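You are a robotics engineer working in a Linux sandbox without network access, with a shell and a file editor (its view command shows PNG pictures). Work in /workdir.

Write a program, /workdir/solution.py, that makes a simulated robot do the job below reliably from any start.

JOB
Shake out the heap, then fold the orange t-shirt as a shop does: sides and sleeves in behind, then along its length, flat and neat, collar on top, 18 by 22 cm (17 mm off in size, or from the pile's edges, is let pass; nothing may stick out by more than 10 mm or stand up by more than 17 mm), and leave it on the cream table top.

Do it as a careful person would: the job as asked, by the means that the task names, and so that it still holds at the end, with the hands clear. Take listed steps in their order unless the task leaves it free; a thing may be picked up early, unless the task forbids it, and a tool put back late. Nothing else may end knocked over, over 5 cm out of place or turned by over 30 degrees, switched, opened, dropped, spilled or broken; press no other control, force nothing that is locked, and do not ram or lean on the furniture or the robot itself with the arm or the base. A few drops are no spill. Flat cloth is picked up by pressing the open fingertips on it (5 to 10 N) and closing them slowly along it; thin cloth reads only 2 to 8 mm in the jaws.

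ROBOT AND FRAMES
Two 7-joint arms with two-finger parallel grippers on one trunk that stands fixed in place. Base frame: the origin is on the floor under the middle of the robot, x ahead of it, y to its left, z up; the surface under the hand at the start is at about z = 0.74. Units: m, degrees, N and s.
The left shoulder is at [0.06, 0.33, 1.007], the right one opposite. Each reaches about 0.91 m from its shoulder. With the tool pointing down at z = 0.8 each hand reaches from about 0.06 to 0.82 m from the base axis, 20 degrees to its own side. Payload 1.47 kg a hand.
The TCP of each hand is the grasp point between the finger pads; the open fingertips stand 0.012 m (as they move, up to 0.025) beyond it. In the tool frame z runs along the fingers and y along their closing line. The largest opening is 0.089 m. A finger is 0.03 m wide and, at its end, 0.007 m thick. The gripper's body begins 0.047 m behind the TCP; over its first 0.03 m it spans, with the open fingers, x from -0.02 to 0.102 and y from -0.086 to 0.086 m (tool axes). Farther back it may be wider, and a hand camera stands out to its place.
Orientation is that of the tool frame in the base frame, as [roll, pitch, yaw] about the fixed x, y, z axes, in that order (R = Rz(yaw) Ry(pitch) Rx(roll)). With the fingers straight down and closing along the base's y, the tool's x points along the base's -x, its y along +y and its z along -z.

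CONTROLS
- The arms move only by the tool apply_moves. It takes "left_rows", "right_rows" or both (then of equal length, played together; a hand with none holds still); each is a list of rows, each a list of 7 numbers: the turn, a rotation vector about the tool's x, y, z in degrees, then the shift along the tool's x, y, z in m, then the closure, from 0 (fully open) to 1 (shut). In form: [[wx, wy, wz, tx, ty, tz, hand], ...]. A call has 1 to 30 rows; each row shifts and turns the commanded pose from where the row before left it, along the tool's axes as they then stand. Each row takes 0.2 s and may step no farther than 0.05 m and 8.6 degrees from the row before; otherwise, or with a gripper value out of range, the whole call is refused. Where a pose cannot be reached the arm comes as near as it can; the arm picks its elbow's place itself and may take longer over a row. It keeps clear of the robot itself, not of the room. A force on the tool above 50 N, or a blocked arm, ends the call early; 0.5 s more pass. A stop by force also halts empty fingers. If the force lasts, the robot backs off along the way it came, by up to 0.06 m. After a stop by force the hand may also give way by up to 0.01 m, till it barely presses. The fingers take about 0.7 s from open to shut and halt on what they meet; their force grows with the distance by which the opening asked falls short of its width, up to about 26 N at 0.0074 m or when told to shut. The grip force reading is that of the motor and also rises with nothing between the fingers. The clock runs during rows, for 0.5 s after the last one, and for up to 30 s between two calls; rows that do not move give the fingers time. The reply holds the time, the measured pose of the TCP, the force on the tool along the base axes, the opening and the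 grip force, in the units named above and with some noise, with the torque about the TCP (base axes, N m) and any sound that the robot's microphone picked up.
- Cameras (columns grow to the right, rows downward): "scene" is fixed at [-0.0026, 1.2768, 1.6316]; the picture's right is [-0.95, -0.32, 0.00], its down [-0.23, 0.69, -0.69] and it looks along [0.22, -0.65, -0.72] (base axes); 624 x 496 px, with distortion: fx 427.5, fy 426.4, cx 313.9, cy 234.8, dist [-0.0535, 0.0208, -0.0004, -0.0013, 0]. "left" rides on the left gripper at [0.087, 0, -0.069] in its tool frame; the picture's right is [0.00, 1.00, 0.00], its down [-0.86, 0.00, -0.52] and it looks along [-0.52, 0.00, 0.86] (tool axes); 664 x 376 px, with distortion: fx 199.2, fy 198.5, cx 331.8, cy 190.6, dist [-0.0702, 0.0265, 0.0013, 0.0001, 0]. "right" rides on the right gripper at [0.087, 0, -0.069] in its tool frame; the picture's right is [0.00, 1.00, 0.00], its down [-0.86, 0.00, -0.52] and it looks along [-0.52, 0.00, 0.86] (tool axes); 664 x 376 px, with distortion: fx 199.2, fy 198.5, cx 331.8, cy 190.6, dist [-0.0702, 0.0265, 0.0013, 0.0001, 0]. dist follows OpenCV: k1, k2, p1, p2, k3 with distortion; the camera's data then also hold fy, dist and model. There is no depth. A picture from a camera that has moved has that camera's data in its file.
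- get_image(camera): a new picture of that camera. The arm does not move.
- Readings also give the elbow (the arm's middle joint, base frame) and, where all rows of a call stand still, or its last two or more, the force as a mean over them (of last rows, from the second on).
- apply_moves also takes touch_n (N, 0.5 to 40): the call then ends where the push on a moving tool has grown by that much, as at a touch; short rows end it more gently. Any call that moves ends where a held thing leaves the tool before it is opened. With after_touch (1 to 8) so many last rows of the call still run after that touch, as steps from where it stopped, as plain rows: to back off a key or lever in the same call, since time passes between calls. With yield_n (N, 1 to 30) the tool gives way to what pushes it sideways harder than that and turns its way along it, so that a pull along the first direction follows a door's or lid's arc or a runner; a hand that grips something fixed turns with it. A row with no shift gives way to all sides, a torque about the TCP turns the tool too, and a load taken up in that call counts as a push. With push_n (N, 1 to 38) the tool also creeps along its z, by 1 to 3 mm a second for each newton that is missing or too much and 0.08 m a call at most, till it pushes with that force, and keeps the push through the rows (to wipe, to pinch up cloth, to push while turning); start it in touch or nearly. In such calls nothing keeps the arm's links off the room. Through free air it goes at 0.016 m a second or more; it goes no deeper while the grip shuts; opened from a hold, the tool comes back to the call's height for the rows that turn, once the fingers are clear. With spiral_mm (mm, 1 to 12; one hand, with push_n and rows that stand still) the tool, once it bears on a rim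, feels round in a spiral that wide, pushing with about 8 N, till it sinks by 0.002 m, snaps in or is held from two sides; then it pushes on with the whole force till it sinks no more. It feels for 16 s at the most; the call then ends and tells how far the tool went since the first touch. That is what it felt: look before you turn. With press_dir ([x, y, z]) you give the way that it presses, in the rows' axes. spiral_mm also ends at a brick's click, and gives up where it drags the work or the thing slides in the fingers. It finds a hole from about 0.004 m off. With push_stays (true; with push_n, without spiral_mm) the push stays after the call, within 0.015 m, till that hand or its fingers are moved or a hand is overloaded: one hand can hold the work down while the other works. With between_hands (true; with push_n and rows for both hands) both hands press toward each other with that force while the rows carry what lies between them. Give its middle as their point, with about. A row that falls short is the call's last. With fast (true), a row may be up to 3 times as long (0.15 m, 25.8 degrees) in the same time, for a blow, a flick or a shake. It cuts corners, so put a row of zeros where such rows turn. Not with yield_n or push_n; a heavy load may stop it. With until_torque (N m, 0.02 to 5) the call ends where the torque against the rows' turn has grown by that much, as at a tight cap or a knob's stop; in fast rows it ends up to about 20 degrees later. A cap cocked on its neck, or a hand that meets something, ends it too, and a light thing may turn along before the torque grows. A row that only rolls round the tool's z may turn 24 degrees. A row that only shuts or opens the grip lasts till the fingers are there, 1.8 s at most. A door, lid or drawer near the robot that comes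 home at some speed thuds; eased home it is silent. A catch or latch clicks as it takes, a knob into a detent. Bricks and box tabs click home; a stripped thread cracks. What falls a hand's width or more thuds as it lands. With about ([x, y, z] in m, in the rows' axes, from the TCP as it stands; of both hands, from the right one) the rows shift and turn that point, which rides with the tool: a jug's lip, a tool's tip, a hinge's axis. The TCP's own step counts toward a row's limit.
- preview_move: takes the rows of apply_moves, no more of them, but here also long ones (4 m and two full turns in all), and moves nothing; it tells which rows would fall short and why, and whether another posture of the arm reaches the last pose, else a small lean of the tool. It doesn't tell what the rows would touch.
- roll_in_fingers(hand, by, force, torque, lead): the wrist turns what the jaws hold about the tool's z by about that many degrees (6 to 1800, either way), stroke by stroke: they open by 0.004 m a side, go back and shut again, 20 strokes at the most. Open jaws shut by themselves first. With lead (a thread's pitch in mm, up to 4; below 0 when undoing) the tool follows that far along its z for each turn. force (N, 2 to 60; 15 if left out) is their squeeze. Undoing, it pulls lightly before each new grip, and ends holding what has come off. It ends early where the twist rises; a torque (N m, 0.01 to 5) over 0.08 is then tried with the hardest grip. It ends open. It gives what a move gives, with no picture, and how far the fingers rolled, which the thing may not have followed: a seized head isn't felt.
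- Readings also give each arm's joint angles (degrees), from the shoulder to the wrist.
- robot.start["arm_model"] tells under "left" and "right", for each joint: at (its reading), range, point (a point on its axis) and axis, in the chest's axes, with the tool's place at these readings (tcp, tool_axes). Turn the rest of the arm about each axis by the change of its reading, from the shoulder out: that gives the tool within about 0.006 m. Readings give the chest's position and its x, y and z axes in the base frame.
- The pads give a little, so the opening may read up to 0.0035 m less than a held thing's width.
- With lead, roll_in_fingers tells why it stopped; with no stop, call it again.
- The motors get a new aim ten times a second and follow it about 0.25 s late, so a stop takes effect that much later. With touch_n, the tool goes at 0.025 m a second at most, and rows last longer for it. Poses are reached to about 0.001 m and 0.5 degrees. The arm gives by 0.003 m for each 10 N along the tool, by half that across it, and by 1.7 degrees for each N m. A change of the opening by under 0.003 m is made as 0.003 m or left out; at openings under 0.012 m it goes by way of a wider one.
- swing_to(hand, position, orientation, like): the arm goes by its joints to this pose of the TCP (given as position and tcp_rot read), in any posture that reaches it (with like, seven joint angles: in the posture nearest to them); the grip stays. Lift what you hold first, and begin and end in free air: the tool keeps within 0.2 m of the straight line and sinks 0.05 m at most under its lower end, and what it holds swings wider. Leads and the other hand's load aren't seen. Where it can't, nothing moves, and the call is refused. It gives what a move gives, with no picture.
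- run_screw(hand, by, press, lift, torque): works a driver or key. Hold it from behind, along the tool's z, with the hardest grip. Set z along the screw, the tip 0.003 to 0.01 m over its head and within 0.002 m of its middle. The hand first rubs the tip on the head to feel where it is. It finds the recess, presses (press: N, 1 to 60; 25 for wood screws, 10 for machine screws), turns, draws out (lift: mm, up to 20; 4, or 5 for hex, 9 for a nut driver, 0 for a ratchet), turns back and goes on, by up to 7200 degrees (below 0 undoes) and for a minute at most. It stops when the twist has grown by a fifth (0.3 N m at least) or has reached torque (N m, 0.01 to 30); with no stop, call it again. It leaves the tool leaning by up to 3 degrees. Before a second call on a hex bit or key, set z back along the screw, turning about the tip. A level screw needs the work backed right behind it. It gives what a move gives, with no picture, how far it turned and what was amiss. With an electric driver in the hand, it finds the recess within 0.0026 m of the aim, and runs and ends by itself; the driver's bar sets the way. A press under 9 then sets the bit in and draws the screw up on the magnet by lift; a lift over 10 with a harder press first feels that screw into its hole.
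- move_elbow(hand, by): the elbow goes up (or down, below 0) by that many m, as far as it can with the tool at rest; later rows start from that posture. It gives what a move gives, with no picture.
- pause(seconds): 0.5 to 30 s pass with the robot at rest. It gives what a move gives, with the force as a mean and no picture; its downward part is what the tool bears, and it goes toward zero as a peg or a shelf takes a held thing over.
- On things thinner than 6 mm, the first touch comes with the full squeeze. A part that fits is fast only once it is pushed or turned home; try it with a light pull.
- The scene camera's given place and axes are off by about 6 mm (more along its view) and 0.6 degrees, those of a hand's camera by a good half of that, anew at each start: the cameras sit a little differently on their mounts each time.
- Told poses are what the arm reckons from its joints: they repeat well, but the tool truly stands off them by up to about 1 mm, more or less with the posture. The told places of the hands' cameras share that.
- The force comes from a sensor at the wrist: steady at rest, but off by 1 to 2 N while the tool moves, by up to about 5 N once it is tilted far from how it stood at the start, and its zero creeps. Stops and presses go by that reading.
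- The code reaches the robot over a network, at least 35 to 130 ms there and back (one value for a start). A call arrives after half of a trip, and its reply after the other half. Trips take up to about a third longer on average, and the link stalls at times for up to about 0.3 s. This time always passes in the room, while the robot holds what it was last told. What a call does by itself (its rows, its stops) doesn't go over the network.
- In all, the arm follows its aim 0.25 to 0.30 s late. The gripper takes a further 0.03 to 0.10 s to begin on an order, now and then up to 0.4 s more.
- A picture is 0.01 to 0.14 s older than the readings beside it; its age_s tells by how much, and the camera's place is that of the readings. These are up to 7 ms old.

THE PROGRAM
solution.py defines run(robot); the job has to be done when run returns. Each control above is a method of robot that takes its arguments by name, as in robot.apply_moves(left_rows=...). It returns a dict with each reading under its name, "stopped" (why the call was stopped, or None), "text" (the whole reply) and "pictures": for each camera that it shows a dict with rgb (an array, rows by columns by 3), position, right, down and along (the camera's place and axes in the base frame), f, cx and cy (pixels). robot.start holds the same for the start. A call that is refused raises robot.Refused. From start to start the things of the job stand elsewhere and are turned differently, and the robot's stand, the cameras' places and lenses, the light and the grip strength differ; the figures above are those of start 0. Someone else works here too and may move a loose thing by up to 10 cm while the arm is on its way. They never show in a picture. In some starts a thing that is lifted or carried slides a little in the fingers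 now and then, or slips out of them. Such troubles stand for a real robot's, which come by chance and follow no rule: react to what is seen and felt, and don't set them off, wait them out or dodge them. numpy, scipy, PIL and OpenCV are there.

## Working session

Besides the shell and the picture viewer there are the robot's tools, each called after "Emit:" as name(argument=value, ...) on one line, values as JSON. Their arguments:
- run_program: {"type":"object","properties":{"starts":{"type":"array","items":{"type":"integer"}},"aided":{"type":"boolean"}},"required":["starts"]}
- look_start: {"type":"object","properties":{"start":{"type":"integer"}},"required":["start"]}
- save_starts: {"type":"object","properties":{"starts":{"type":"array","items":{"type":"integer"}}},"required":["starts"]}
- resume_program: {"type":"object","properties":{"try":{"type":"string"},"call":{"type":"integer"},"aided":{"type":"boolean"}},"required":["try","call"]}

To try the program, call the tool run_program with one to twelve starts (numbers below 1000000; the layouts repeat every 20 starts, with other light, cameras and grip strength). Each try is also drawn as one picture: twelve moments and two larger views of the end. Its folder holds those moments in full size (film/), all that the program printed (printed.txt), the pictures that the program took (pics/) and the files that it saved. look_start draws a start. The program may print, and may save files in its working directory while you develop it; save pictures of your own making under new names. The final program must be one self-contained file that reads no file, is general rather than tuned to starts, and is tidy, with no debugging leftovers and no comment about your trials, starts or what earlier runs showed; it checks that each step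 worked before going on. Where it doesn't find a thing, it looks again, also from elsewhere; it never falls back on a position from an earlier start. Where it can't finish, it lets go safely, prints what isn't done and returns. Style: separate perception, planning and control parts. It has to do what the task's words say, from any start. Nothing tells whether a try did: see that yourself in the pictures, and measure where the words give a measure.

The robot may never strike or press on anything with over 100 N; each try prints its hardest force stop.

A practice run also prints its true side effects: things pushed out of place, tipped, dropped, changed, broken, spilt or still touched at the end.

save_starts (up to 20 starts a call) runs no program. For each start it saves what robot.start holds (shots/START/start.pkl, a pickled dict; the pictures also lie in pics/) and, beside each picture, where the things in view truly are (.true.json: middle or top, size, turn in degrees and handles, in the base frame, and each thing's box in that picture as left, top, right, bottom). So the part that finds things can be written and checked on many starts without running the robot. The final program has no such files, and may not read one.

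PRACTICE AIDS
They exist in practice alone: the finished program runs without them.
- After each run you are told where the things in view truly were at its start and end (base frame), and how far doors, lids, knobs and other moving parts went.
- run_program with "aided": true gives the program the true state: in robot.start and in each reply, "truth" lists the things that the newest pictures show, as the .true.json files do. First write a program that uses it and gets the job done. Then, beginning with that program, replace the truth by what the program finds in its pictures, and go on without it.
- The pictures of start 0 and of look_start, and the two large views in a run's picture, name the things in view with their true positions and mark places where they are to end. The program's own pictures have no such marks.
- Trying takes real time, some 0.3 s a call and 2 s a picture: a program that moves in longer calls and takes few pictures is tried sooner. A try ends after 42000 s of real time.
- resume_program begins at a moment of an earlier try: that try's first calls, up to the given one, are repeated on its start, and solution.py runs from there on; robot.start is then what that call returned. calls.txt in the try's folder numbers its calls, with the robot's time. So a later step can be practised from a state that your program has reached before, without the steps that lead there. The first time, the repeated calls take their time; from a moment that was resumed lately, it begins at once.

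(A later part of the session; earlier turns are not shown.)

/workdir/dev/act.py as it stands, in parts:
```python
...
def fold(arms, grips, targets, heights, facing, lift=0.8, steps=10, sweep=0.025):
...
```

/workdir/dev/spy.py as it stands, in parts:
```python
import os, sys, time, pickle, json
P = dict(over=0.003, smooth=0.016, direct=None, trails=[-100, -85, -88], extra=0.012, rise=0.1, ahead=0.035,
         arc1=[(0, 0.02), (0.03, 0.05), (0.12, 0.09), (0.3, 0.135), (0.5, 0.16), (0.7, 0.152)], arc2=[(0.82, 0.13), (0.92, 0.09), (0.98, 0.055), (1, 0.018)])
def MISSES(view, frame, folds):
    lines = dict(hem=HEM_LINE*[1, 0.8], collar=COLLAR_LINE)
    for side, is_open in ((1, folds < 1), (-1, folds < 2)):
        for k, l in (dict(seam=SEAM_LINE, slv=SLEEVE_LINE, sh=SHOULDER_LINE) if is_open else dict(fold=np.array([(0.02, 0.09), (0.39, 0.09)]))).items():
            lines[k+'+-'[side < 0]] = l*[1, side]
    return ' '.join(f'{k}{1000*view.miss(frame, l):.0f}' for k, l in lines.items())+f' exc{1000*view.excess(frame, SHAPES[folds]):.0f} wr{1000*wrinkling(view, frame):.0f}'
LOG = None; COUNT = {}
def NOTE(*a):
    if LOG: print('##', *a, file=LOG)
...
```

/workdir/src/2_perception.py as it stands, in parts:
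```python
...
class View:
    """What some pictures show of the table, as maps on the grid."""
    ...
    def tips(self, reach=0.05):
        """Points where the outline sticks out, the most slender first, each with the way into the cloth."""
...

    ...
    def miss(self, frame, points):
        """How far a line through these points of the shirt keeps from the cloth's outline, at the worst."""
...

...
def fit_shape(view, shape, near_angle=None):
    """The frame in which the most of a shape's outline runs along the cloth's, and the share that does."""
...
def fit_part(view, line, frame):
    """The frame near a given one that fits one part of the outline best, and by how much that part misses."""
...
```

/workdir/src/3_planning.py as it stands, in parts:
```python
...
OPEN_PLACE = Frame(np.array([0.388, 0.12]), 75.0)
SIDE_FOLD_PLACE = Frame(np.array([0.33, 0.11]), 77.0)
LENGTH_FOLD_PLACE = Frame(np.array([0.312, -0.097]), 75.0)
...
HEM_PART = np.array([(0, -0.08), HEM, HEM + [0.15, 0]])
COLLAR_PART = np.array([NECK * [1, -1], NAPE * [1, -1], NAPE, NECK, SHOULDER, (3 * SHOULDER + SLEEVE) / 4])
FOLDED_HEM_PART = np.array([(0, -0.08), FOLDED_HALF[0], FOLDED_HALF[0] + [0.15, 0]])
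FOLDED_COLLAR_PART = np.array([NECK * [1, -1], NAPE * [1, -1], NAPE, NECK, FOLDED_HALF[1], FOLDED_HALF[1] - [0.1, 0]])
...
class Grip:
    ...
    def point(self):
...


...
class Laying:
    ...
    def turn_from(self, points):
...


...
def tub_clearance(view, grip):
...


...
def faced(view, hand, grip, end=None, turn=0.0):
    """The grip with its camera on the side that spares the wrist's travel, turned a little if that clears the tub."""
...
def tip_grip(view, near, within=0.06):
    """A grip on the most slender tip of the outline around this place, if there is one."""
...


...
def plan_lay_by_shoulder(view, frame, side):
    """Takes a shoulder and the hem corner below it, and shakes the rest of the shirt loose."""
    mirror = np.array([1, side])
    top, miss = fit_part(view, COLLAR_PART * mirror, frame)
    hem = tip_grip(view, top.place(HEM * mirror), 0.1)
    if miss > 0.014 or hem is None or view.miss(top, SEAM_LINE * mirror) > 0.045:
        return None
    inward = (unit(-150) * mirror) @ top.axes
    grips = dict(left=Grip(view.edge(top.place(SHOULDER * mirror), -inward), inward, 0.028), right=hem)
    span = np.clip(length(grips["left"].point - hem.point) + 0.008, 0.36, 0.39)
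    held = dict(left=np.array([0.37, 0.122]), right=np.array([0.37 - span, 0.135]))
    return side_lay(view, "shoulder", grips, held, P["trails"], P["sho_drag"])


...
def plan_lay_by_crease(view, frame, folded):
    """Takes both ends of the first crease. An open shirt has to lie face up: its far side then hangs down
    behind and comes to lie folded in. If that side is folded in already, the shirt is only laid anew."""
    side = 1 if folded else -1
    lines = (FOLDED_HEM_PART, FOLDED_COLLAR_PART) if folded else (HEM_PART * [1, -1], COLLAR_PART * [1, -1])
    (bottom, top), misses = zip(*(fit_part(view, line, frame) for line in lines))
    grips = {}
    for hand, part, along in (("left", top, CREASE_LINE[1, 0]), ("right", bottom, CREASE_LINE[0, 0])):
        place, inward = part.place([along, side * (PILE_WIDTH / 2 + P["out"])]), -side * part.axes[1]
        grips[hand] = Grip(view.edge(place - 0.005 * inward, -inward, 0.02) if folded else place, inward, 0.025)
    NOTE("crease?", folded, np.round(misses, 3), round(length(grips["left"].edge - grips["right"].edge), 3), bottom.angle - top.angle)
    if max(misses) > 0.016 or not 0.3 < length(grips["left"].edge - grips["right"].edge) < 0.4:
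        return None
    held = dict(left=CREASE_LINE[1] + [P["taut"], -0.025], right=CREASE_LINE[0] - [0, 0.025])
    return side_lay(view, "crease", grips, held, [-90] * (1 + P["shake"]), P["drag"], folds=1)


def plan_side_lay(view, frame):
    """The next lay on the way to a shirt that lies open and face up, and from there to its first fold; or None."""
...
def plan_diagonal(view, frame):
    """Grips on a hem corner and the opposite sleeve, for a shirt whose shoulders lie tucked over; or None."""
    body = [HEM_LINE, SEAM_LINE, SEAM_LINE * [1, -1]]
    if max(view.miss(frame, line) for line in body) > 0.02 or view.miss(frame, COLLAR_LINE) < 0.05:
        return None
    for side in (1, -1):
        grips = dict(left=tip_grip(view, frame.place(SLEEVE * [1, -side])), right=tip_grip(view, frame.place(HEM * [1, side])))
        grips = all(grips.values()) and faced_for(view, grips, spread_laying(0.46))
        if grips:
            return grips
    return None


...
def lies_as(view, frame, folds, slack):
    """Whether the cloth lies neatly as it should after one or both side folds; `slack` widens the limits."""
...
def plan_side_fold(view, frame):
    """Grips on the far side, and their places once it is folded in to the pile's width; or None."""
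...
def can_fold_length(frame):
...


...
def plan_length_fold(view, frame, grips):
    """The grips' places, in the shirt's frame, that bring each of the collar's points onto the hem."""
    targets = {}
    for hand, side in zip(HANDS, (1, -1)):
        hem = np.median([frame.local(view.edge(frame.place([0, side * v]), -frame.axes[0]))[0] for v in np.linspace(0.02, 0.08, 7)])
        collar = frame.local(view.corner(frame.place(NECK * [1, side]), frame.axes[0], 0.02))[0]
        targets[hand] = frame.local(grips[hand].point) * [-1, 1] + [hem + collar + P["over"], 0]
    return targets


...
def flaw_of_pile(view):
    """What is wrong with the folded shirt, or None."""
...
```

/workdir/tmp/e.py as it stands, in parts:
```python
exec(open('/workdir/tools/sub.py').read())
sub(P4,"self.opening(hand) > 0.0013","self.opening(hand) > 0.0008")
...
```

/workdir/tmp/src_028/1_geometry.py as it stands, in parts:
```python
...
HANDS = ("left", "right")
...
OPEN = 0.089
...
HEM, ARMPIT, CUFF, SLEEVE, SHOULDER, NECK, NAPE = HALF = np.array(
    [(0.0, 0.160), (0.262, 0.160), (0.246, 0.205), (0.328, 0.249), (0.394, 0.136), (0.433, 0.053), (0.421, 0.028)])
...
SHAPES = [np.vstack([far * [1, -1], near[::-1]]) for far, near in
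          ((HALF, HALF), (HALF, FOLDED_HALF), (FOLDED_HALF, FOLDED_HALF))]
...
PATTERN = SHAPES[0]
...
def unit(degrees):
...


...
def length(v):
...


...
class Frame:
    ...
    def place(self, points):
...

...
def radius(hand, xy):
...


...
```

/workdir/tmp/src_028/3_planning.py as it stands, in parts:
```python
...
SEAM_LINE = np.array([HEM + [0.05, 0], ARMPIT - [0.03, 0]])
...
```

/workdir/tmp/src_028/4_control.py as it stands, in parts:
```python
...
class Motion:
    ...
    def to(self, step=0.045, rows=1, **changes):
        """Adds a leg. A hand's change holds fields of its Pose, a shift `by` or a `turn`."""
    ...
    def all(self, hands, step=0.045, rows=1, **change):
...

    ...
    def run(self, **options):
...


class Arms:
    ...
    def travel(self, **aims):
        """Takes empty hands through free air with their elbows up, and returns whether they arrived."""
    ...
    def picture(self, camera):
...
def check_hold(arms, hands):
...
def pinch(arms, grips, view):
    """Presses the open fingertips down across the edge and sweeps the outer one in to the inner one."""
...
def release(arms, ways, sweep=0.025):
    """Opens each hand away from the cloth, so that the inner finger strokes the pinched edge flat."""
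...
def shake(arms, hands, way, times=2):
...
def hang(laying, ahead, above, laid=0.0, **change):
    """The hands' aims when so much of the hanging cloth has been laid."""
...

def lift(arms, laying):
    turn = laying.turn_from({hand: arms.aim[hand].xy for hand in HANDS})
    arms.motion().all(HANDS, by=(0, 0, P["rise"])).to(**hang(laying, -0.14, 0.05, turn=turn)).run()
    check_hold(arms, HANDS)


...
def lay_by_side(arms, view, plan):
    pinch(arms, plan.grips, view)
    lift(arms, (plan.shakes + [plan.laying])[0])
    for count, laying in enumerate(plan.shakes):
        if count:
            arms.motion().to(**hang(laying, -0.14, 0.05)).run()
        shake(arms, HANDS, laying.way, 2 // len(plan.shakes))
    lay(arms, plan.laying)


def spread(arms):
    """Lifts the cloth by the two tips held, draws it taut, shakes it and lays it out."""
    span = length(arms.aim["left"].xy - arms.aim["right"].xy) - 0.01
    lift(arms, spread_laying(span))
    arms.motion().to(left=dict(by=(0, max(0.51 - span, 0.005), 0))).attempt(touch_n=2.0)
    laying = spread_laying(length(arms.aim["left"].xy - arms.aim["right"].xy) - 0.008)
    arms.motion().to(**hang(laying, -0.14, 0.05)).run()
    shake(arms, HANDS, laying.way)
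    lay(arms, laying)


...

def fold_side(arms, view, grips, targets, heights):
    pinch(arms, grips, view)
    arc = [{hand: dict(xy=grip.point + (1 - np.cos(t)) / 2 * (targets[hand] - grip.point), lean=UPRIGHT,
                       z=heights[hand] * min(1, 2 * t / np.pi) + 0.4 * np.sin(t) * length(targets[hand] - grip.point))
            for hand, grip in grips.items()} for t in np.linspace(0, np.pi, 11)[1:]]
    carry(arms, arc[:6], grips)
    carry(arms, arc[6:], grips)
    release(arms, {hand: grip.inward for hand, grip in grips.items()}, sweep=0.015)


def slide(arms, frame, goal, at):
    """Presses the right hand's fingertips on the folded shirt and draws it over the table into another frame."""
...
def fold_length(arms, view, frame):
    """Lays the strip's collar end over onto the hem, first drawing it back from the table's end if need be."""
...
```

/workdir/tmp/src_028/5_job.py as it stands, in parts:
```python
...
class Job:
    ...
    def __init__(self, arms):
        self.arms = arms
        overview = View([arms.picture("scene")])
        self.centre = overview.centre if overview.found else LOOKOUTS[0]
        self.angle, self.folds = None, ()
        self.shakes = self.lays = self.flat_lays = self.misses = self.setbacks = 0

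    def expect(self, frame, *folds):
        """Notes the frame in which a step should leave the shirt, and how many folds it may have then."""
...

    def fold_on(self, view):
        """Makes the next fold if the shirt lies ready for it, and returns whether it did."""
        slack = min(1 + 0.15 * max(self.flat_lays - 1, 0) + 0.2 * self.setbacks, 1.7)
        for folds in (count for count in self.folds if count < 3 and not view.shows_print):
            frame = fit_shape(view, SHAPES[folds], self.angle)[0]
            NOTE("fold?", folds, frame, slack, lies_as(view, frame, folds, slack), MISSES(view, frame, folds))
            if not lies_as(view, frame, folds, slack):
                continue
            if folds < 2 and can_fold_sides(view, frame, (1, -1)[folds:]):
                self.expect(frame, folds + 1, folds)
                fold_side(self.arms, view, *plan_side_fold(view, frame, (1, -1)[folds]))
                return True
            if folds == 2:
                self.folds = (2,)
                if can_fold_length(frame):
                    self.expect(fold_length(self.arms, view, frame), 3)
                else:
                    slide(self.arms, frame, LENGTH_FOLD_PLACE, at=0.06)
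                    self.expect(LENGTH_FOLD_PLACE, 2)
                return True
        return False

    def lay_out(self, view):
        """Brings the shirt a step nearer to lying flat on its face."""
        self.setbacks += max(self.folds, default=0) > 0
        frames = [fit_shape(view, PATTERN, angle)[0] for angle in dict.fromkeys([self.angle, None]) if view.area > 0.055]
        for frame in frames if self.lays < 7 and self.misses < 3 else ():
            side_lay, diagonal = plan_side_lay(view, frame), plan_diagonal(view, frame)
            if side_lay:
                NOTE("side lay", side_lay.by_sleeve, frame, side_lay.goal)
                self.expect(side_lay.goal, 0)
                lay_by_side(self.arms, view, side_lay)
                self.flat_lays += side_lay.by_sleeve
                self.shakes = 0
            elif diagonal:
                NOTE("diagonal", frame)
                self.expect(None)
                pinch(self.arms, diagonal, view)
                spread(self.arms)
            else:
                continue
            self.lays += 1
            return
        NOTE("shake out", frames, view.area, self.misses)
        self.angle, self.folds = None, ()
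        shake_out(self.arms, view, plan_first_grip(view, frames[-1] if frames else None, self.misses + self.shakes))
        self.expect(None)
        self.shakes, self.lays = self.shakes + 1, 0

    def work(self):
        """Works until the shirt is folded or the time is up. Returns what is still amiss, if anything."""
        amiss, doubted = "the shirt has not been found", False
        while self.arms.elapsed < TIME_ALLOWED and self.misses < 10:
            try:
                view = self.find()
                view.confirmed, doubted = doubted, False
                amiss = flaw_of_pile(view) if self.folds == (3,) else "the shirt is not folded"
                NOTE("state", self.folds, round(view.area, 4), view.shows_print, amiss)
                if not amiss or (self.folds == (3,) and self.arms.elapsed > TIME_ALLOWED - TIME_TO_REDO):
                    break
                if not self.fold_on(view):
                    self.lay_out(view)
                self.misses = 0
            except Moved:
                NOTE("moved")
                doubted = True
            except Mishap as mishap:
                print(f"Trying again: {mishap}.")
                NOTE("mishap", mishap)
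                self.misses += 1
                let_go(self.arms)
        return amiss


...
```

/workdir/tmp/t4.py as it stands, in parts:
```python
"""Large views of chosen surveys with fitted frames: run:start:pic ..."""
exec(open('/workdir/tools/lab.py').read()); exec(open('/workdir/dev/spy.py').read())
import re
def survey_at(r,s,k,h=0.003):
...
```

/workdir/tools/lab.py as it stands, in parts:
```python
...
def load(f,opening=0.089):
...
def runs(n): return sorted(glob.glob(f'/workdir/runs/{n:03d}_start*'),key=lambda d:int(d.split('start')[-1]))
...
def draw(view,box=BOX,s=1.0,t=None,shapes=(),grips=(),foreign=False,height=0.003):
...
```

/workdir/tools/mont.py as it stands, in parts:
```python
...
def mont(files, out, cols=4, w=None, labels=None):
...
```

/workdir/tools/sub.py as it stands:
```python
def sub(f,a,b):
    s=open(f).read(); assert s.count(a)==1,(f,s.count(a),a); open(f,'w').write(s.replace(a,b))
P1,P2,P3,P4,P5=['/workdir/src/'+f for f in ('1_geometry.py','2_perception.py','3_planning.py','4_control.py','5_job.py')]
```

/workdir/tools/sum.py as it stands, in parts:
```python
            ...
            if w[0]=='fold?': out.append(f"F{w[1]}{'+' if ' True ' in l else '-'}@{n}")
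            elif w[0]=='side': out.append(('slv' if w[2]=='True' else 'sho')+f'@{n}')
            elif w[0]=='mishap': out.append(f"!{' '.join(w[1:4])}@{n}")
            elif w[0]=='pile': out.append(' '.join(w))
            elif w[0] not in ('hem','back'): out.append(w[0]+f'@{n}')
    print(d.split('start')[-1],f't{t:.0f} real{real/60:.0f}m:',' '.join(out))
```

```bash
cd /workdir && python3 - <<'E'
exec(open('tools/sub.py').read())
sub(P3,'P["over"]','P["short"]')
s=open(P4).read()
a=s.index('def lift(arms'); b=s.index('def spread(arms')
s=s[:a]+'''def lift(arms, laying, shaken=True):
    turn = laying.turn_from({hand: arms.aim[hand].xy for hand in HANDS})
    motion = arms.motion().all(HANDS, by=(0, 0, 0.1)).to(**hang(laying, -0.1, 0.05, turn=turn))
    (motion if shaken else motion.to(**hang(laying, laying.drag, 0.05))).run()
    check_hold(arms, HANDS)


def lay(arms, laying):
    """Sets the hanging cloth's lower edge down and draws the rest flat toward the robot."""
    motion = arms.motion().to(**hang(laying, laying.drag, 0.05)).to(**hang(laying, laying.drag, 0.02))
    motion.to(**hang(laying, max(laying.drag - 0.04, 0.025), 0.015, 0.04))
    for laid in sorted(laying.depths.values()):
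        motion.to(**hang(laying, 0.025, laying.floor + 0.007, laid))
    motion.to(rows=2, **hang(laying, 0, laying.floor, laid=1)).run()
    middle = (laying.ends["left"] + laying.ends["right"]) / 2 + 0.15 * laying.way
    closing = {hand: unit(arms.aim[hand].facing + 90) for hand in HANDS}
    release(arms, {hand: way * np.sign(way @ (laying.ends[hand] - middle)) for hand, way in closing.items()})


def lay_by_side(arms, view, plan):
    pinch(arms, plan.grips, view)
    lift(arms, (plan.shakes + [plan.laying])[0], shaken=bool(plan.shakes))
    for count, laying in enumerate(plan.shakes):
        if count:
            arms.motion().to(**hang(laying, -0.1, 0.05)).run()
        shake(arms, HANDS, laying.way, 1)
    lay(arms, plan.laying)


'''+s[b:]
s=s.replace('''    arms.motion().to(**hang(laying, -0.14, 0.05)).run()
    shake(arms, HANDS, laying.way)''','''    arms.motion().to(**hang(laying, -0.1, 0.05)).run()
    shake(arms, HANDS, laying.way)''')
s=s.replace('''def fold_side(arms, view, grips, targets, heights):
    pinch(arms, grips, view)
''','''def fold_side(arms, view, grips, targets):
    pinch(arms, grips, view)
    heights = dict(left=0.014, right=0.011)
''')
open(P4,'w').write(s)
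s=open(P5).read()
a=s.index('    def fold_on'); b=s.index('        NOTE("shake out"')
s=s[:a]+'''    def lay(self, view, plan):
        NOTE("side lay", plan.kind, plan.goal, plan.laying.drag)
        self.expect(plan.goal, plan.folds)
        lay_by_side(self.arms, view, plan)
        self.shakes, self.lays, self.creases = 0, self.lays + (plan.folds == 0), self.creases + plan.folds

    def fold_on(self, view):
        """Makes the next fold if the shirt lies ready for it, or lays it anew by its first crease.
        Returns whether it did either."""
        slack = min(1 + 0.12 * max(self.creases - 1, 0), 1.6)
        frames = {folds: fit_shape(view, SHAPES[folds], self.angle)[0] for folds in self.folds if folds in (1, 2)}
        if view.shows_print or not frames:
            return False
        for folds, frame in frames.items():
            NOTE("fold?", folds, frame, slack, lies_as(view, frame, folds, slack), MISSES(view, frame, folds))
            if not lies_as(view, frame, folds, slack) or (folds == 1 and self.creases < P["creases"]):
                continue
            if folds == 2:
                self.folds, self.relays = (2,), 0
                if can_fold_length(frame):
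                    self.expect(fold_length(self.arms, view, frame), 3)
                else:
                    slide(self.arms, frame, LENGTH_FOLD_PLACE, at=0.06)
                    self.expect(LENGTH_FOLD_PLACE, 2)
                return True
            plan = plan_side_fold(view, frame)
            if plan:
                self.expect(frame, 2, 1)
                fold_side(self.arms, view, *plan)
                return True
        plan = self.relays < 3 and plan_lay_by_crease(view, frames[self.folds[0]], folded=True)
        if plan:
            self.lay(view, plan)
        self.relays = self.relays + 1 if plan else 0
        return bool(plan)

    def lay_out(self, view):
        """Brings the shirt a step nearer to lying open, or from there to its first fold."""
        frames = [fit_shape(view, PATTERN, angle)[0] for angle in dict.fromkeys([self.angle, None]) if view.area > 0.055]
        for frame in frames if self.lays < 7 and self.misses < 3 else ():
            plan = plan_side_lay(view, frame)
            if plan:
                return self.lay(view, plan)
            diagonal = plan_diagonal(view, frame)
            if diagonal:
                NOTE("diagonal", frame)
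                self.expect(None)
                pinch(self.arms, diagonal, view)
                spread(self.arms)
                self.lays += 1
                return
'''+s[b:]
s=s.replace("self.shakes = self.lays = self.flat_lays = self.misses = self.setbacks = 0","self.shakes = self.lays = self.creases = self.relays = self.misses = 0")
s=s.replace('''                amiss = flaw_of_pile(view) if''','''                if self.folds == (3,): STEREO(self.arms, view)
                amiss = flaw_of_pile(view) if''')
open(P5,'w').write(s)
s=open('dev/spy.py').read()
s=s.replace("P = dict(over=0.003, smooth=0.016, direct=None, trails=[-100, -85, -88], extra=0.012, rise=0.1, ahead=0.035,",
"P = dict(short=0.003, smooth=0.016, trails=[-100, -85, -88], extra=0.0, slv_trail=-76, sho_drag=0.07, drag=0.09, shake=0, taut=0.005, out=0.0, floor=0.012, wr=0.036, creases=1,")
s=s.replace("LOG = None;","""def STEREO(arms, view):
    for shift in (-0.05, 0.05):
        arms.travel(left=dict(xy=view.centre + [shift - 0.0, 0.03], z=0.17, facing=90 if arms.aim['left'].facing > 0 else -90, lean=(0, 0), width=OPEN)); arms.picture('left')
LOG = None;""")
open('dev/spy.py','w').write(s)
sub('tools/sum.py',"('slv' if w[2]=='True' else 'sho')","{'True':'slv','False':'sho','sleeve':'slv','shoulder':'sho','crease':'CR'}[w[2]]")
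sub('tools/sum.py',"('hem','back')","('hem','back','crease?')")
E
cat > tmp/t3.py <<'E'
"""Offline: what the planner would do at each survey of a run."""
exec(open('/workdir/tools/lab.py').read()); exec(open('/workdir/dev/spy.py').read())
import re,time
ims=[];lab=[]
for d in runs(int(sys.argv[1])):
    no=d.split('start')[-1]
    if len(sys.argv)>2 and no not in sys.argv[2:]: continue
    lines=open(d+'/log.txt').read().split('\n'); last=[]; out=[]; angle=None
    for i,l in enumerate(lines):
        m=re.match(r'(\d+) pic left',l)
        if m: last.append(int(m[1]))
        if l.startswith('## side'): angle=75
        if l.startswith(('## shake','## diag')): angle=None
        if l.startswith('## state') and not re.match(r'## state \([23]',l) and len(last)>2:
            L=[load(d+f'/p{k:03d}_left.pkl') for k in last[-2:]]; v=View([x[0] for x in L]); r='shake'; gr=None
            frames=[fit_shape(v,PATTERN,a)[0] for a in dict.fromkeys([angle,None]) if v.area>0.055]
            if l.startswith('## state (1'):
                p=plan_lay_by_crease(v,fit_shape(v,SHAPES[1],75)[0],True)
                if p: r='relay'; gr=p.grips; frames=[]
            for f in frames:
                p=plan_side_lay(v,f)
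                if p: gr=p.grips; r=p.kind[:3]+('n' if p.grips['left'].point[0]<0.42 else 'f')+'%.0f'%(1000*min(tub_clearance(v,g) for g in p.grips.values()))+' d%.0f'%(1000*p.laying.drag)+(str(np.round(p.goal.origin,2))+str(p.goal.angle) if length(p.goal.origin-(OPEN_PLACE,SIDE_FOLD_PLACE)[p.folds].origin)>0.001 or p.goal.angle not in (75,77) else ''); break
                gr=plan_diagonal(v,f)
                if gr: r='diag'; break
            out.append(f'{last[-1]}:{r}')
            ims.append(draw(v,box=(0.16,0.76,-0.03,0.63),s=0.6,grips=gr.values() if gr else ())); lab.append(f'{no}@{last[-1]} {r[:9]}')
    print(no,' | '.join(out),flush=True)
mont(ims,'/workdir/tmp/a.png',10,None,lab)
E
time python3 tmp/t3.py 28
```

```text
2 42:shof88 d70 | 58:slef20 d35 | 73:slef13 d35 | 88:slef40 d35 | 101:slef21 d35 | 116:slef17 d35 | 129:slef28 d35 | 144:slef14 d35
4 32:diag | 70:shof59 d60[0.38 0.11]75.0 | 104:shake | 139:shake
5 37:shof71 d70[0.39 0.13]81.0 | 55:slef49 d35[0.39 0.13]81.0 | 68:slef27 d35[0.39 0.13]81.0 | 85:slef3 d35[0.39 0.13]81.0 | 98:slef20 d35[0.39 0.13]81.0 | 113:slef1 d35[0.39 0.13]81.0 | 126:slef3 d35[0.39 0.13]81.0 | 141:slef25 d35[0.39 0.13]81.0 | 171:shof67 d70[0.38 0.13]81.0
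6 35:diag | 58:shof134 d70 | 82:shake | 109:diag | 131:shof158 d70
7 37:diag | 64:shake | 82:shon280 d70 | 102:slen217 d35 | 117:cref143 d90 | 141:shof54 d70 | 162:slef75 d35
11 35:diag | 64:shof122 d70 | 80:slef105 d35 | 93:slef46 d35 | 108:slef43 d35 | 121:relay
13 36:diag | 56:shof162 d70 | 72:slef153 d35 | 85:slef17 d35 | 98:slef22 d35 | 116:slef53 d35 | 136:shof64 d70 | 152:shon389 d70
14 39:shof162 d70 | 55:slen380 d35 | 81:shof162 d70 | 99:slef91 d35 | 115:cref142 d90 | 131:cref175 d90 | 144:slef96 d35 | 157:slef98 d35
15 38:shake | 62:diag | 86:shof88 d70 | 102:slen341 d35 | 118:slef49 d35 | 133:slef40 d35 | 146:slef29 d35 | 161:slef48 d35
16 43:shof120 d70 | 59:slef66 d35 | 96:shake | 120:diag | 147:shof161 d70 | 163:slef168 d35
18 37:diag | 57:shof211 d70 | 73:slef181 d35 | 86:slen441 d35 | 99:slef108 d35 | 114:slef116 d35 | 144:shof208 d70 | 162:cref207 d90
19 41:shof99 d70 | 61:cref155 d90 | 76:cref135 d90 | 91:slef50 d35 | 106:slef46 d35 | 126:cref128 d90 | 139:slef31 d35 | 152:slef43 d35
real	2m26.703s
user	2m10.264s
sys	0m13.349s
```

View /workdir/tmp/a.png

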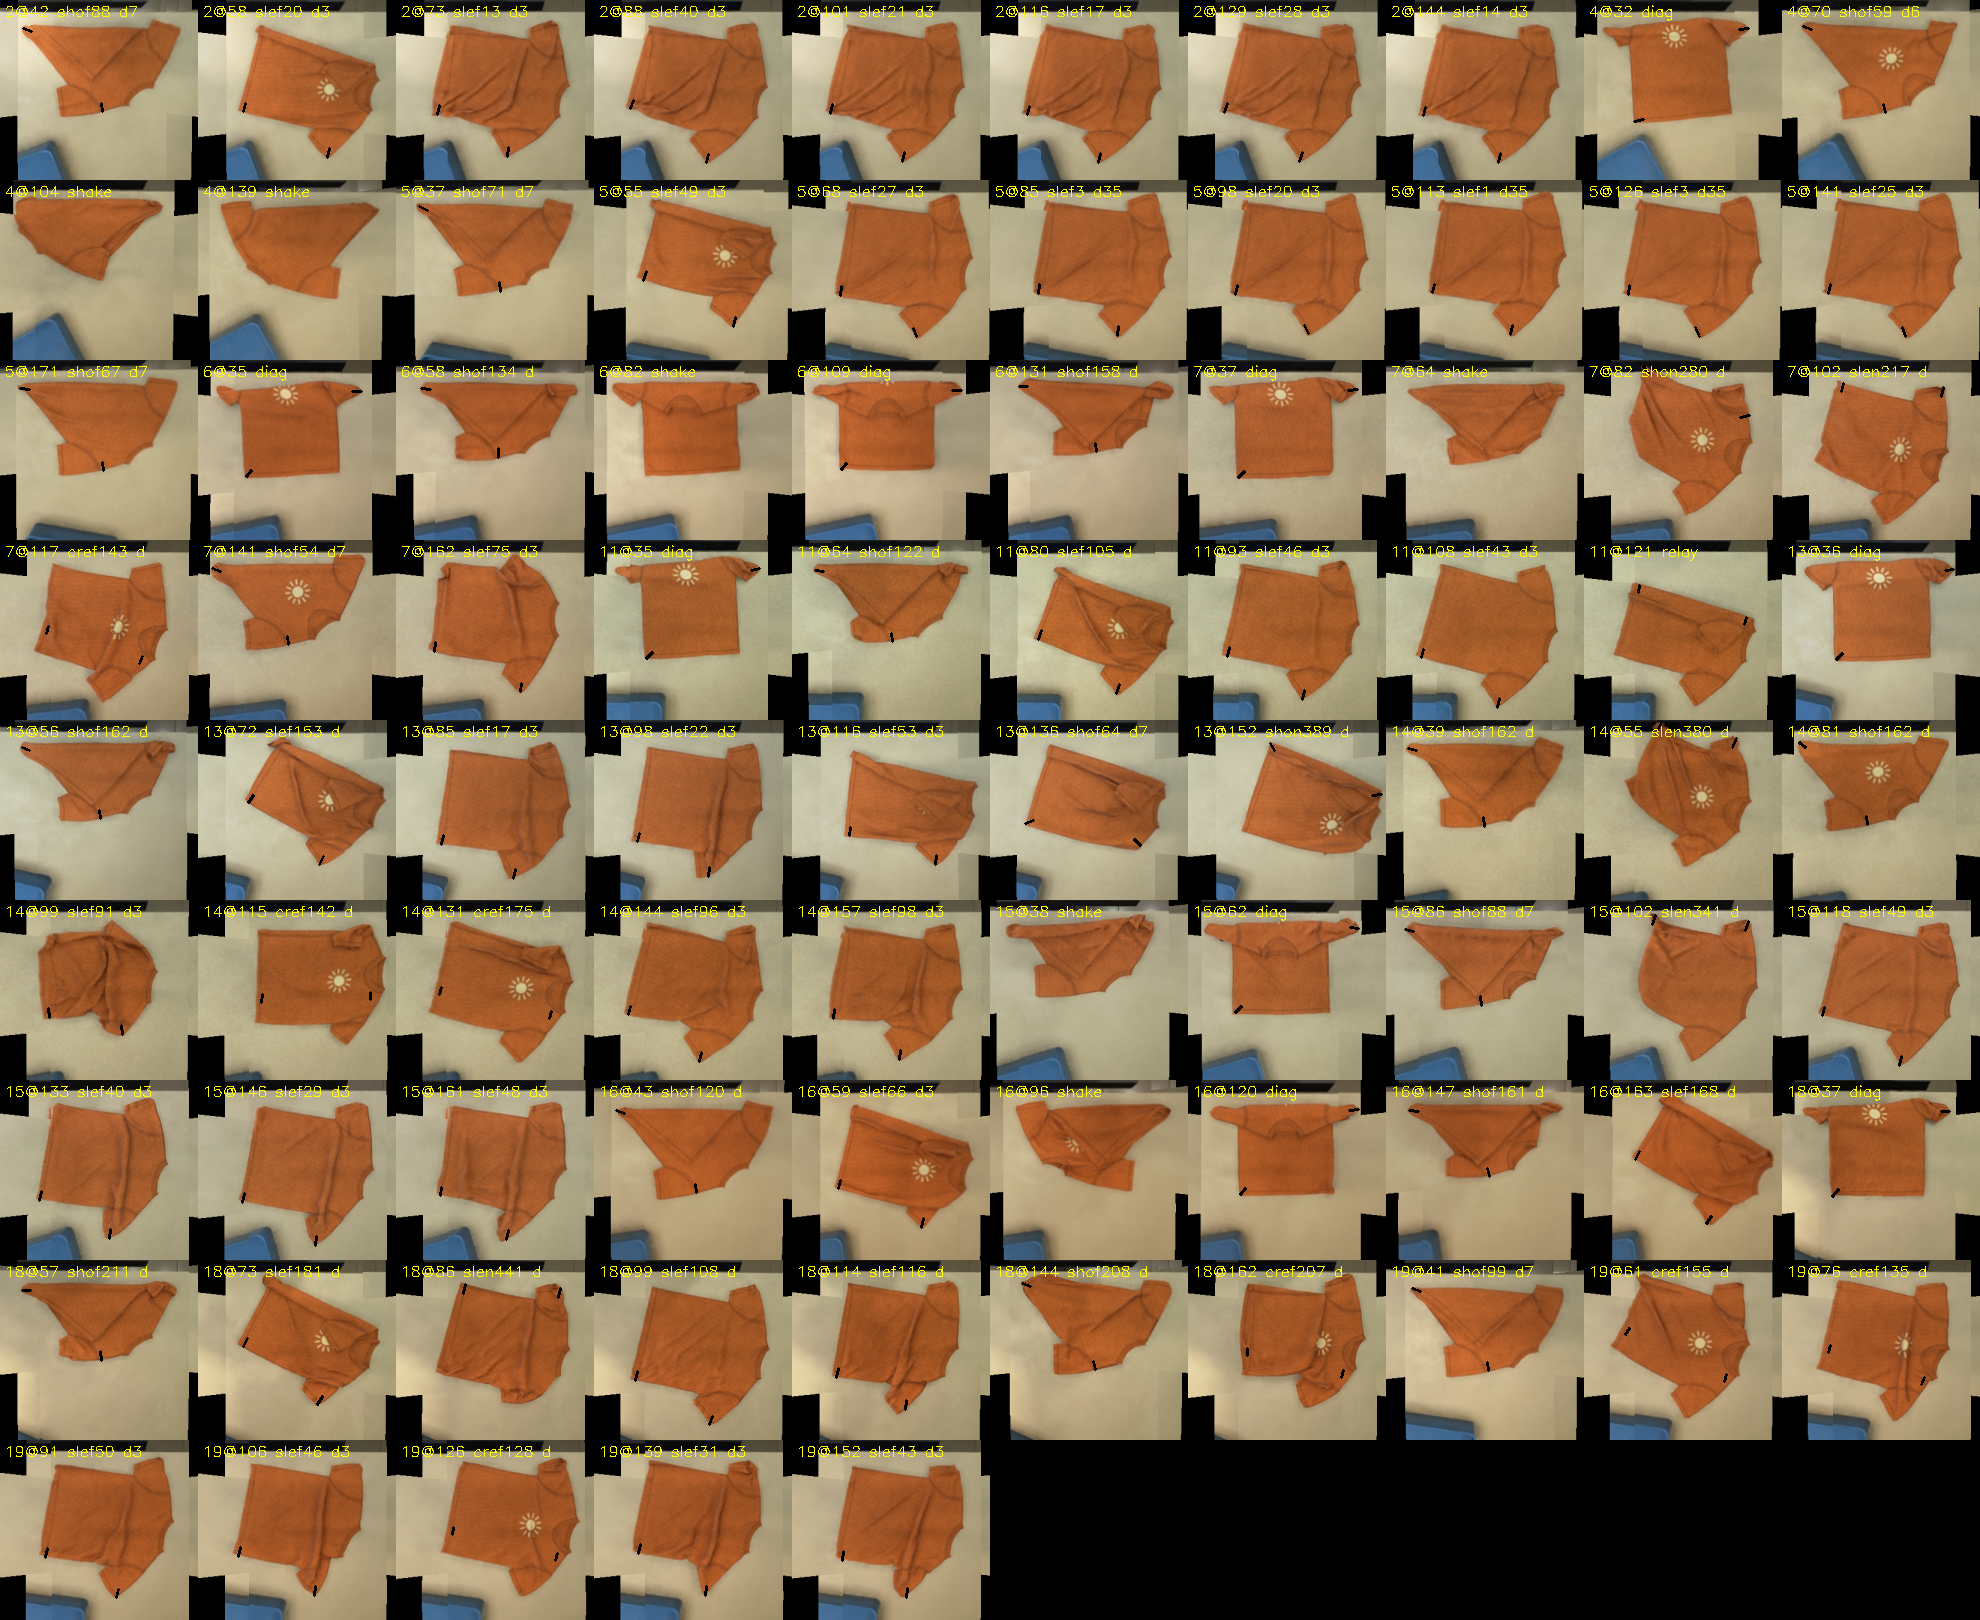

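```bash
cd /workdir && cat > tmp/t5.py <<'E'
__name__='x'; exec(open('/workdir/tmp/t4.py').read())
for a in sys.argv[1:]:
    v,t=survey_at(*a.split(':')); f,sh=fit_shape(v,PATTERN)
    for side in (1,-1):
        m=np.array([1,side]); top,miss=fit_part(v,COLLAR_PART*m,f); b,mb=fit_part(v,HEM_PART*m,f)
        print(a,side,'top %.3f ang %.0f'%(miss,top.angle),'seam %.3f'%v.miss(top,SEAM_LINE*m),'hemtip',[round(length(p-top.place(HEM*m)),3) for p,_ in v.tips()][:3],'bottom %.3f ang %.0f'%(mb,b.angle), 'frame',round(f.angle))
        g=tip_grip(v,f.place(HEM*m))
        if g: g=faced(v,'right',g); print('    hem grip',g.point.round(3),round(radius('right',g.point),3),round(tub_clearance(v,g),3))
    print('   ',MISSES(v,f,0))
E
python3 tmp/t5.py 28:7:64 28:15:38 28:6:82 28:19:61 28:19:76 28:7:117 28:18:162 28:14:115
```

```text
28:7:64 1 top 0.021 ang 41 seam 0.101 hemtip [0.33, 0.363, 0.484] bottom 0.061 ang 1 frame 39
28:7:64 -1 top 0.018 ang 35 seam 0.045 hemtip [0.092, 0.486, 0.341] bottom 0.101 ang 50 frame 39
    hem105 collar16 seam+101 slv+52 sh+1 seam-27 slv-9 sh-3 exc159 wr34
28:15:38 1 top 0.005 ang 34 seam 0.093 hemtip [0.377, 0.514, 0.342] bottom 0.036 ang 81 frame 33
28:15:38 -1 top 0.005 ang 33 seam 0.040 hemtip [0.106, 0.335, 0.493] bottom 0.099 ang 33 frame 33
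    hem107 collar6 seam+92 slv+37 sh+1 seam-37 slv-3 sh-4 exc158 wr58
28:6:82 1 top 0.018 ang -189 seam 0.110 hemtip [0.381, 0.608, 0.142] bottom 0.004 ang -178 frame -176
    hem grip [0.523 0.162] 0.676 0.053
28:6:82 -1 top 0.017 ang -169 seam 0.128 hemtip [0.501, 0.388, 0.232] bottom 0.005 ang -175 frame -176
    hem grip [0.505 0.431] 0.882 0.243
    hem2 collar95 seam+5 slv+43 sh+93 seam-10 slv-67 sh-95 exc120 wr47
28:19:61 1 top 0.007 ang 73 seam 0.015 hemtip [0.018, 0.241, 0.504] bottom 0.011 ang 68 frame 69
    hem grip [0.237 0.175] 0.535 0.321
28:19:61 -1 top 0.002 ang 71 seam 0.038 hemtip [0.307, 0.059, 0.327] bottom 0.010 ang 64 frame 69
    hem grip [0.442 0.092] 0.569 0.134
    hem20 collar6 seam+8 slv+8 sh+12 seam-38 slv-7 sh-2 exc41 wr38
28:19:76 1 top 0.005 ang 66 seam 0.028 hemtip [0.535, 0.341, 0.342] bottom 0.005 ang 77 frame 72
    hem grip [0.258 0.177] 0.544 0.327
28:19:76 -1 top 0.011 ang 69 seam 0.009 hemtip [0.359, 0.052, 0.532] bottom 0.005 ang 76 frame 72
    hem grip [0.509 0.117] 0.634 0.062
    hem15 collar28 seam+11 slv+7 sh+20 seam-8 slv-5 sh-24 exc27 wr62
28:7:117 1 top 0.002 ang 68 seam 0.039 hemtip [0.34, 0.339, 0.047] bottom 0.008 ang 81 frame 68
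    hem grip [0.265 0.164] 0.535 0.235
28:7:117 -1 top 0.004 ang 67 seam 0.024 hemtip [0.518, 0.059, 0.265] bottom 0.012 ang 76 frame 68
    hem grip [0.514 0.113] 0.635 0.077
    hem41 collar5 seam+35 slv+5 sh+4 seam-12 slv-4 sh-9 exc46 wr49
28:18:162 1 top 0.003 ang 73 seam 0.033 hemtip [0.347, 0.337, 0.048] bottom 0.010 ang 84 frame 74
    hem grip [0.267 0.187] 0.556 0.451
28:18:162 -1 top 0.003 ang 75 seam 0.029 hemtip [0.072, 0.528, 0.289] bottom 0.006 ang 90 frame 74
    hem33 collar5 seam+29 slv+4 sh+4 seam-25 slv-34 sh-2 exc48 wr54
28:14:115 1 top 0.004 ang 88 seam 0.019 hemtip [0.324, 0.025, 0.5] bottom 0.003 ang 88 frame 89
    hem grip [0.281 0.19 ] 0.565 0.312
28:14:115 -1 top 0.006 ang 86 seam 0.031 hemtip [0.028, 0.275, 0.329] bottom 0.004 ang 88 frame 89
    hem grip [0.545 0.182] 0.705 0.072
    hem4 collar13 seam+5 slv+73 sh+6 seam-6 slv-36 sh-21 exc53 wr33
```

```bash
cd /workdir && cat > tmp/t6.py <<'E'
__name__='x'; exec(open('/workdir/tmp/t4.py').read())
v,t=survey_at(28,6,82); f,sh=fit_shape(v,PATTERN)
for side in (1,-1):
    g=dict(left=tip_grip(v,f.place(SLEEVE*[1,-side])),right=tip_grip(v,f.place(HEM*[1,side]))); print(f.place(SLEEVE*[1,-side]),g)
print([p for p,_ in v.tips()])
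E
python3 tmp/t6.py
```

```text
[0.19782162 0.52742906] {'left': None, 'right': Grip(edge=array([0.544, 0.144]), inward=array([-0.75620318,  0.65433688]), bite=0.028, facing=0.0, lean=(0, 0))}
[0.23072953 0.03051753] {'left': Grip(edge=array([0.246, 0.032]), inward=array([0.43701736, 0.89945307]), bite=0.028, facing=0.0, lean=(0, 0)), 'right': Grip(edge=array([0.524, 0.452]), inward=array([-0.67033748, -0.74205638]), bite=0.028, facing=0.0, lean=(0, 0))}
[array([0.246, 0.032]), array([0.268, 0.52 ]), array([0.544, 0.144]), array([0.524, 0.452]), array([0.308, 0.084])]
```

```bash
cd /workdir && python3 - <<'E'
exec(open('tools/sub.py').read())
sub(P3,'left=tip_grip(view, frame.place(SLEEVE * [1, -side])), right','left=tip_grip(view, frame.place(SLEEVE * [1, -side]), 0.1), right')
sub(P3,'''top.place(HEM * mirror), 0.1)
    if miss > 0.014 or hem is None or view.miss(top, SEAM_LINE * mirror) > 0.045:''','''top.place(HEM * mirror), 0.13)
    if miss > 0.02 or hem is None or view.miss(top, SEAM_LINE * mirror) > 0.052:''')
sub(P3,'''    lines = (FOLDED_HEM_PART, FOLDED_COLLAR_PART) if folded else (HEM_PART * [1, -1], COLLAR_PART * [1, -1])
''','''    lines = (FOLDED_HEM_PART, FOLDED_COLLAR_PART) if folded else (WHOLE_HEM_PART * [1, -1], COLLAR_PART * [1, -1])
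''')
sub(P3,'''COLLAR_PART = np.array([NECK * [1, -1], NAPE * [1, -1], NAPE, NECK, SHOULDER,''','''WHOLE_HEM_PART = np.array([(0, -0.14), HEM, HEM + [0.19, 0]])
COLLAR_PART = np.array([NECK * [1, -1], NAPE * [1, -1], NAPE, NECK, SHOULDER,''')
sub(P3,'''    if max(misses) > 0.016 or not 0.3 < length(grips["left"].edge - grips["right"].edge) < 0.4:''','''    if max(misses) > 0.016 or not 0.3 < length(grips["left"].edge - grips["right"].edge) < 0.385:''')
E
cat > tmp/t6.py <<'E'
__name__='x'; exec(open('/workdir/tmp/t4.py').read())
NOTE=print
for a in '28:19:61 28:19:76 28:19:126 28:7:117 28:18:162 28:14:115 28:14:131 28:7:102 28:7:64 28:15:38'.split():
    v,t=survey_at(*a.split(':')); f,sh=fit_shape(v,PATTERN); p=plan_side_lay(v,f); print(a,p and p.kind, t['lies_open'], v.area)
E
python3 tmp/t6.py; python3 tmp/t3.py 25
```

```text
crease? False [0.022 0.002] 0.364 -7.045190129677692
28:19:61 sleeve 0.92 0.13508399999999998
crease? False [0.005 0.011] 0.329 7.576342172470504
28:19:76 crease 0.92 0.13544
crease? False [0.005 0.003] 0.356 2.666695019547788
28:19:126 crease 0.95 0.140596
crease? False [0.011 0.004] 0.325 11.526018896482967
28:7:117 crease 0.9 0.13533199999999998
crease? False [0.017 0.003] 0.321 14.2102969061132
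28:18:162 sleeve 0.88 0.13014
crease? False [0.004 0.006] 0.362 1.9679564694073548
28:14:115 crease 0.87 0.13219599999999998
crease? False [0.006 0.005] 0.376 1.1713411089773018
28:14:131 crease 0.91 0.137072
crease? False [0.023 0.005] 0.349 4.645568984949321
28:7:102 sleeve 0.92 0.138152
28:7:64 shoulder 0.6 0.08928799999999999
28:15:38 shoulder 0.57 0.084772
0 29:diag | 49:shof139 d70 | 63:slen311 d35 | 76:slef32 d35 | 89:slef30 d35 | 102:relay | 159:shake | 186:shof140 d70 | 200:slef52 d35 | 214:slef75 d35 | 227:slef18 d35 | 240:slef24 d35 | 253:relay | 293:shake
1 29:diag | 49:shof204 d70 | 63:slef111 d35 | 77:slef112 d35 | 90:slef88 d35 | 103:slen410 d35 | 116:relay
2 33:shof83 d70 | 47:slef88 d35 | 55:slef88 d35 | 70:slef15 d35 | 97:shof88 d70 | 111:slef51 d35 | 126:cref86 d90 | 141:cref71 d90 | 168:shof84 d70 | 182:slef30 d35 | 190:slef29 d35 | 204:slef16 d35
3 29:diag | 49:shake | 63:slef78 d35 | 86:shake | 113:shake | 136:shake
4 29:diag | 49:shof89 d50[0.38 0.11]75.0 | 63:slef25 d35[0.37 0.12]75.0 | 76:slef28 d35[0.37 0.12]75.0 | 90:slef1 d35[0.37 0.12]75.0 | 103:slef14 d35[0.37 0.12]75.0 | 116:relay
5 33:shof61 d70[0.38 0.13]81.0 | 47:slef19 d35[0.39 0.13]81.0 | 62:slen182 d35[0.38 0.14]79.0 | 77:slen187 d35[0.39 0.13]81.0 | 86:slen188 d35[0.39 0.13]81.0 | 95:slen184 d35[0.38 0.13]79.0 | 122:shake
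7 29:diag | 49:shof65 d70 | 63:slef37 d35 | 86:shof66 d70 | 100:slef52 d35 | 114:slef47 d35 | 129:slen195 d35 | 143:slef57 d35 | 157:shake | 174:shake | 182:shake | 199:shake | 216:shake
8 33:shof109 d70 | 47:slef32 d35 | 61:slef59 d35 | 76:slen283 d35 | 89:slef37 d35 | 102:slef1 d35 | 115:relay
9 29:shof65 d70 | 43:shof72 d70 | 57:slef52 d35 | 72:slen304 d35 | 85:slef43 d35 | 98:slef32 d35 | 111:relay
10 33:shof148 d70 | 47:slen311 d35 | 61:slef29 d35 | 75:slef43 d35 | 82:slef43 d35 | 109:shake | 132:diag | 148:shof151 d70 | 162:slen347 d35
12 33:shof93 d70 | 47:slef55 d35 | 55:slef55 d35 | 63:slef54 d35 | 80:shake | 103:diag | 123:shof147 d70 | 137:shof80 d70 | 164:shake
17 33:shof107 d70 | 47:slef58 d35 | 62:slef14 d35 | 77:slef13 d35 | 100:shof93 d70 | 114:slef30 d35 | 129:slen231 d35 | 140:slen230 d35 | 167:shof104 d70 | 181:slef60 d35 | 189:slef62 d35
```

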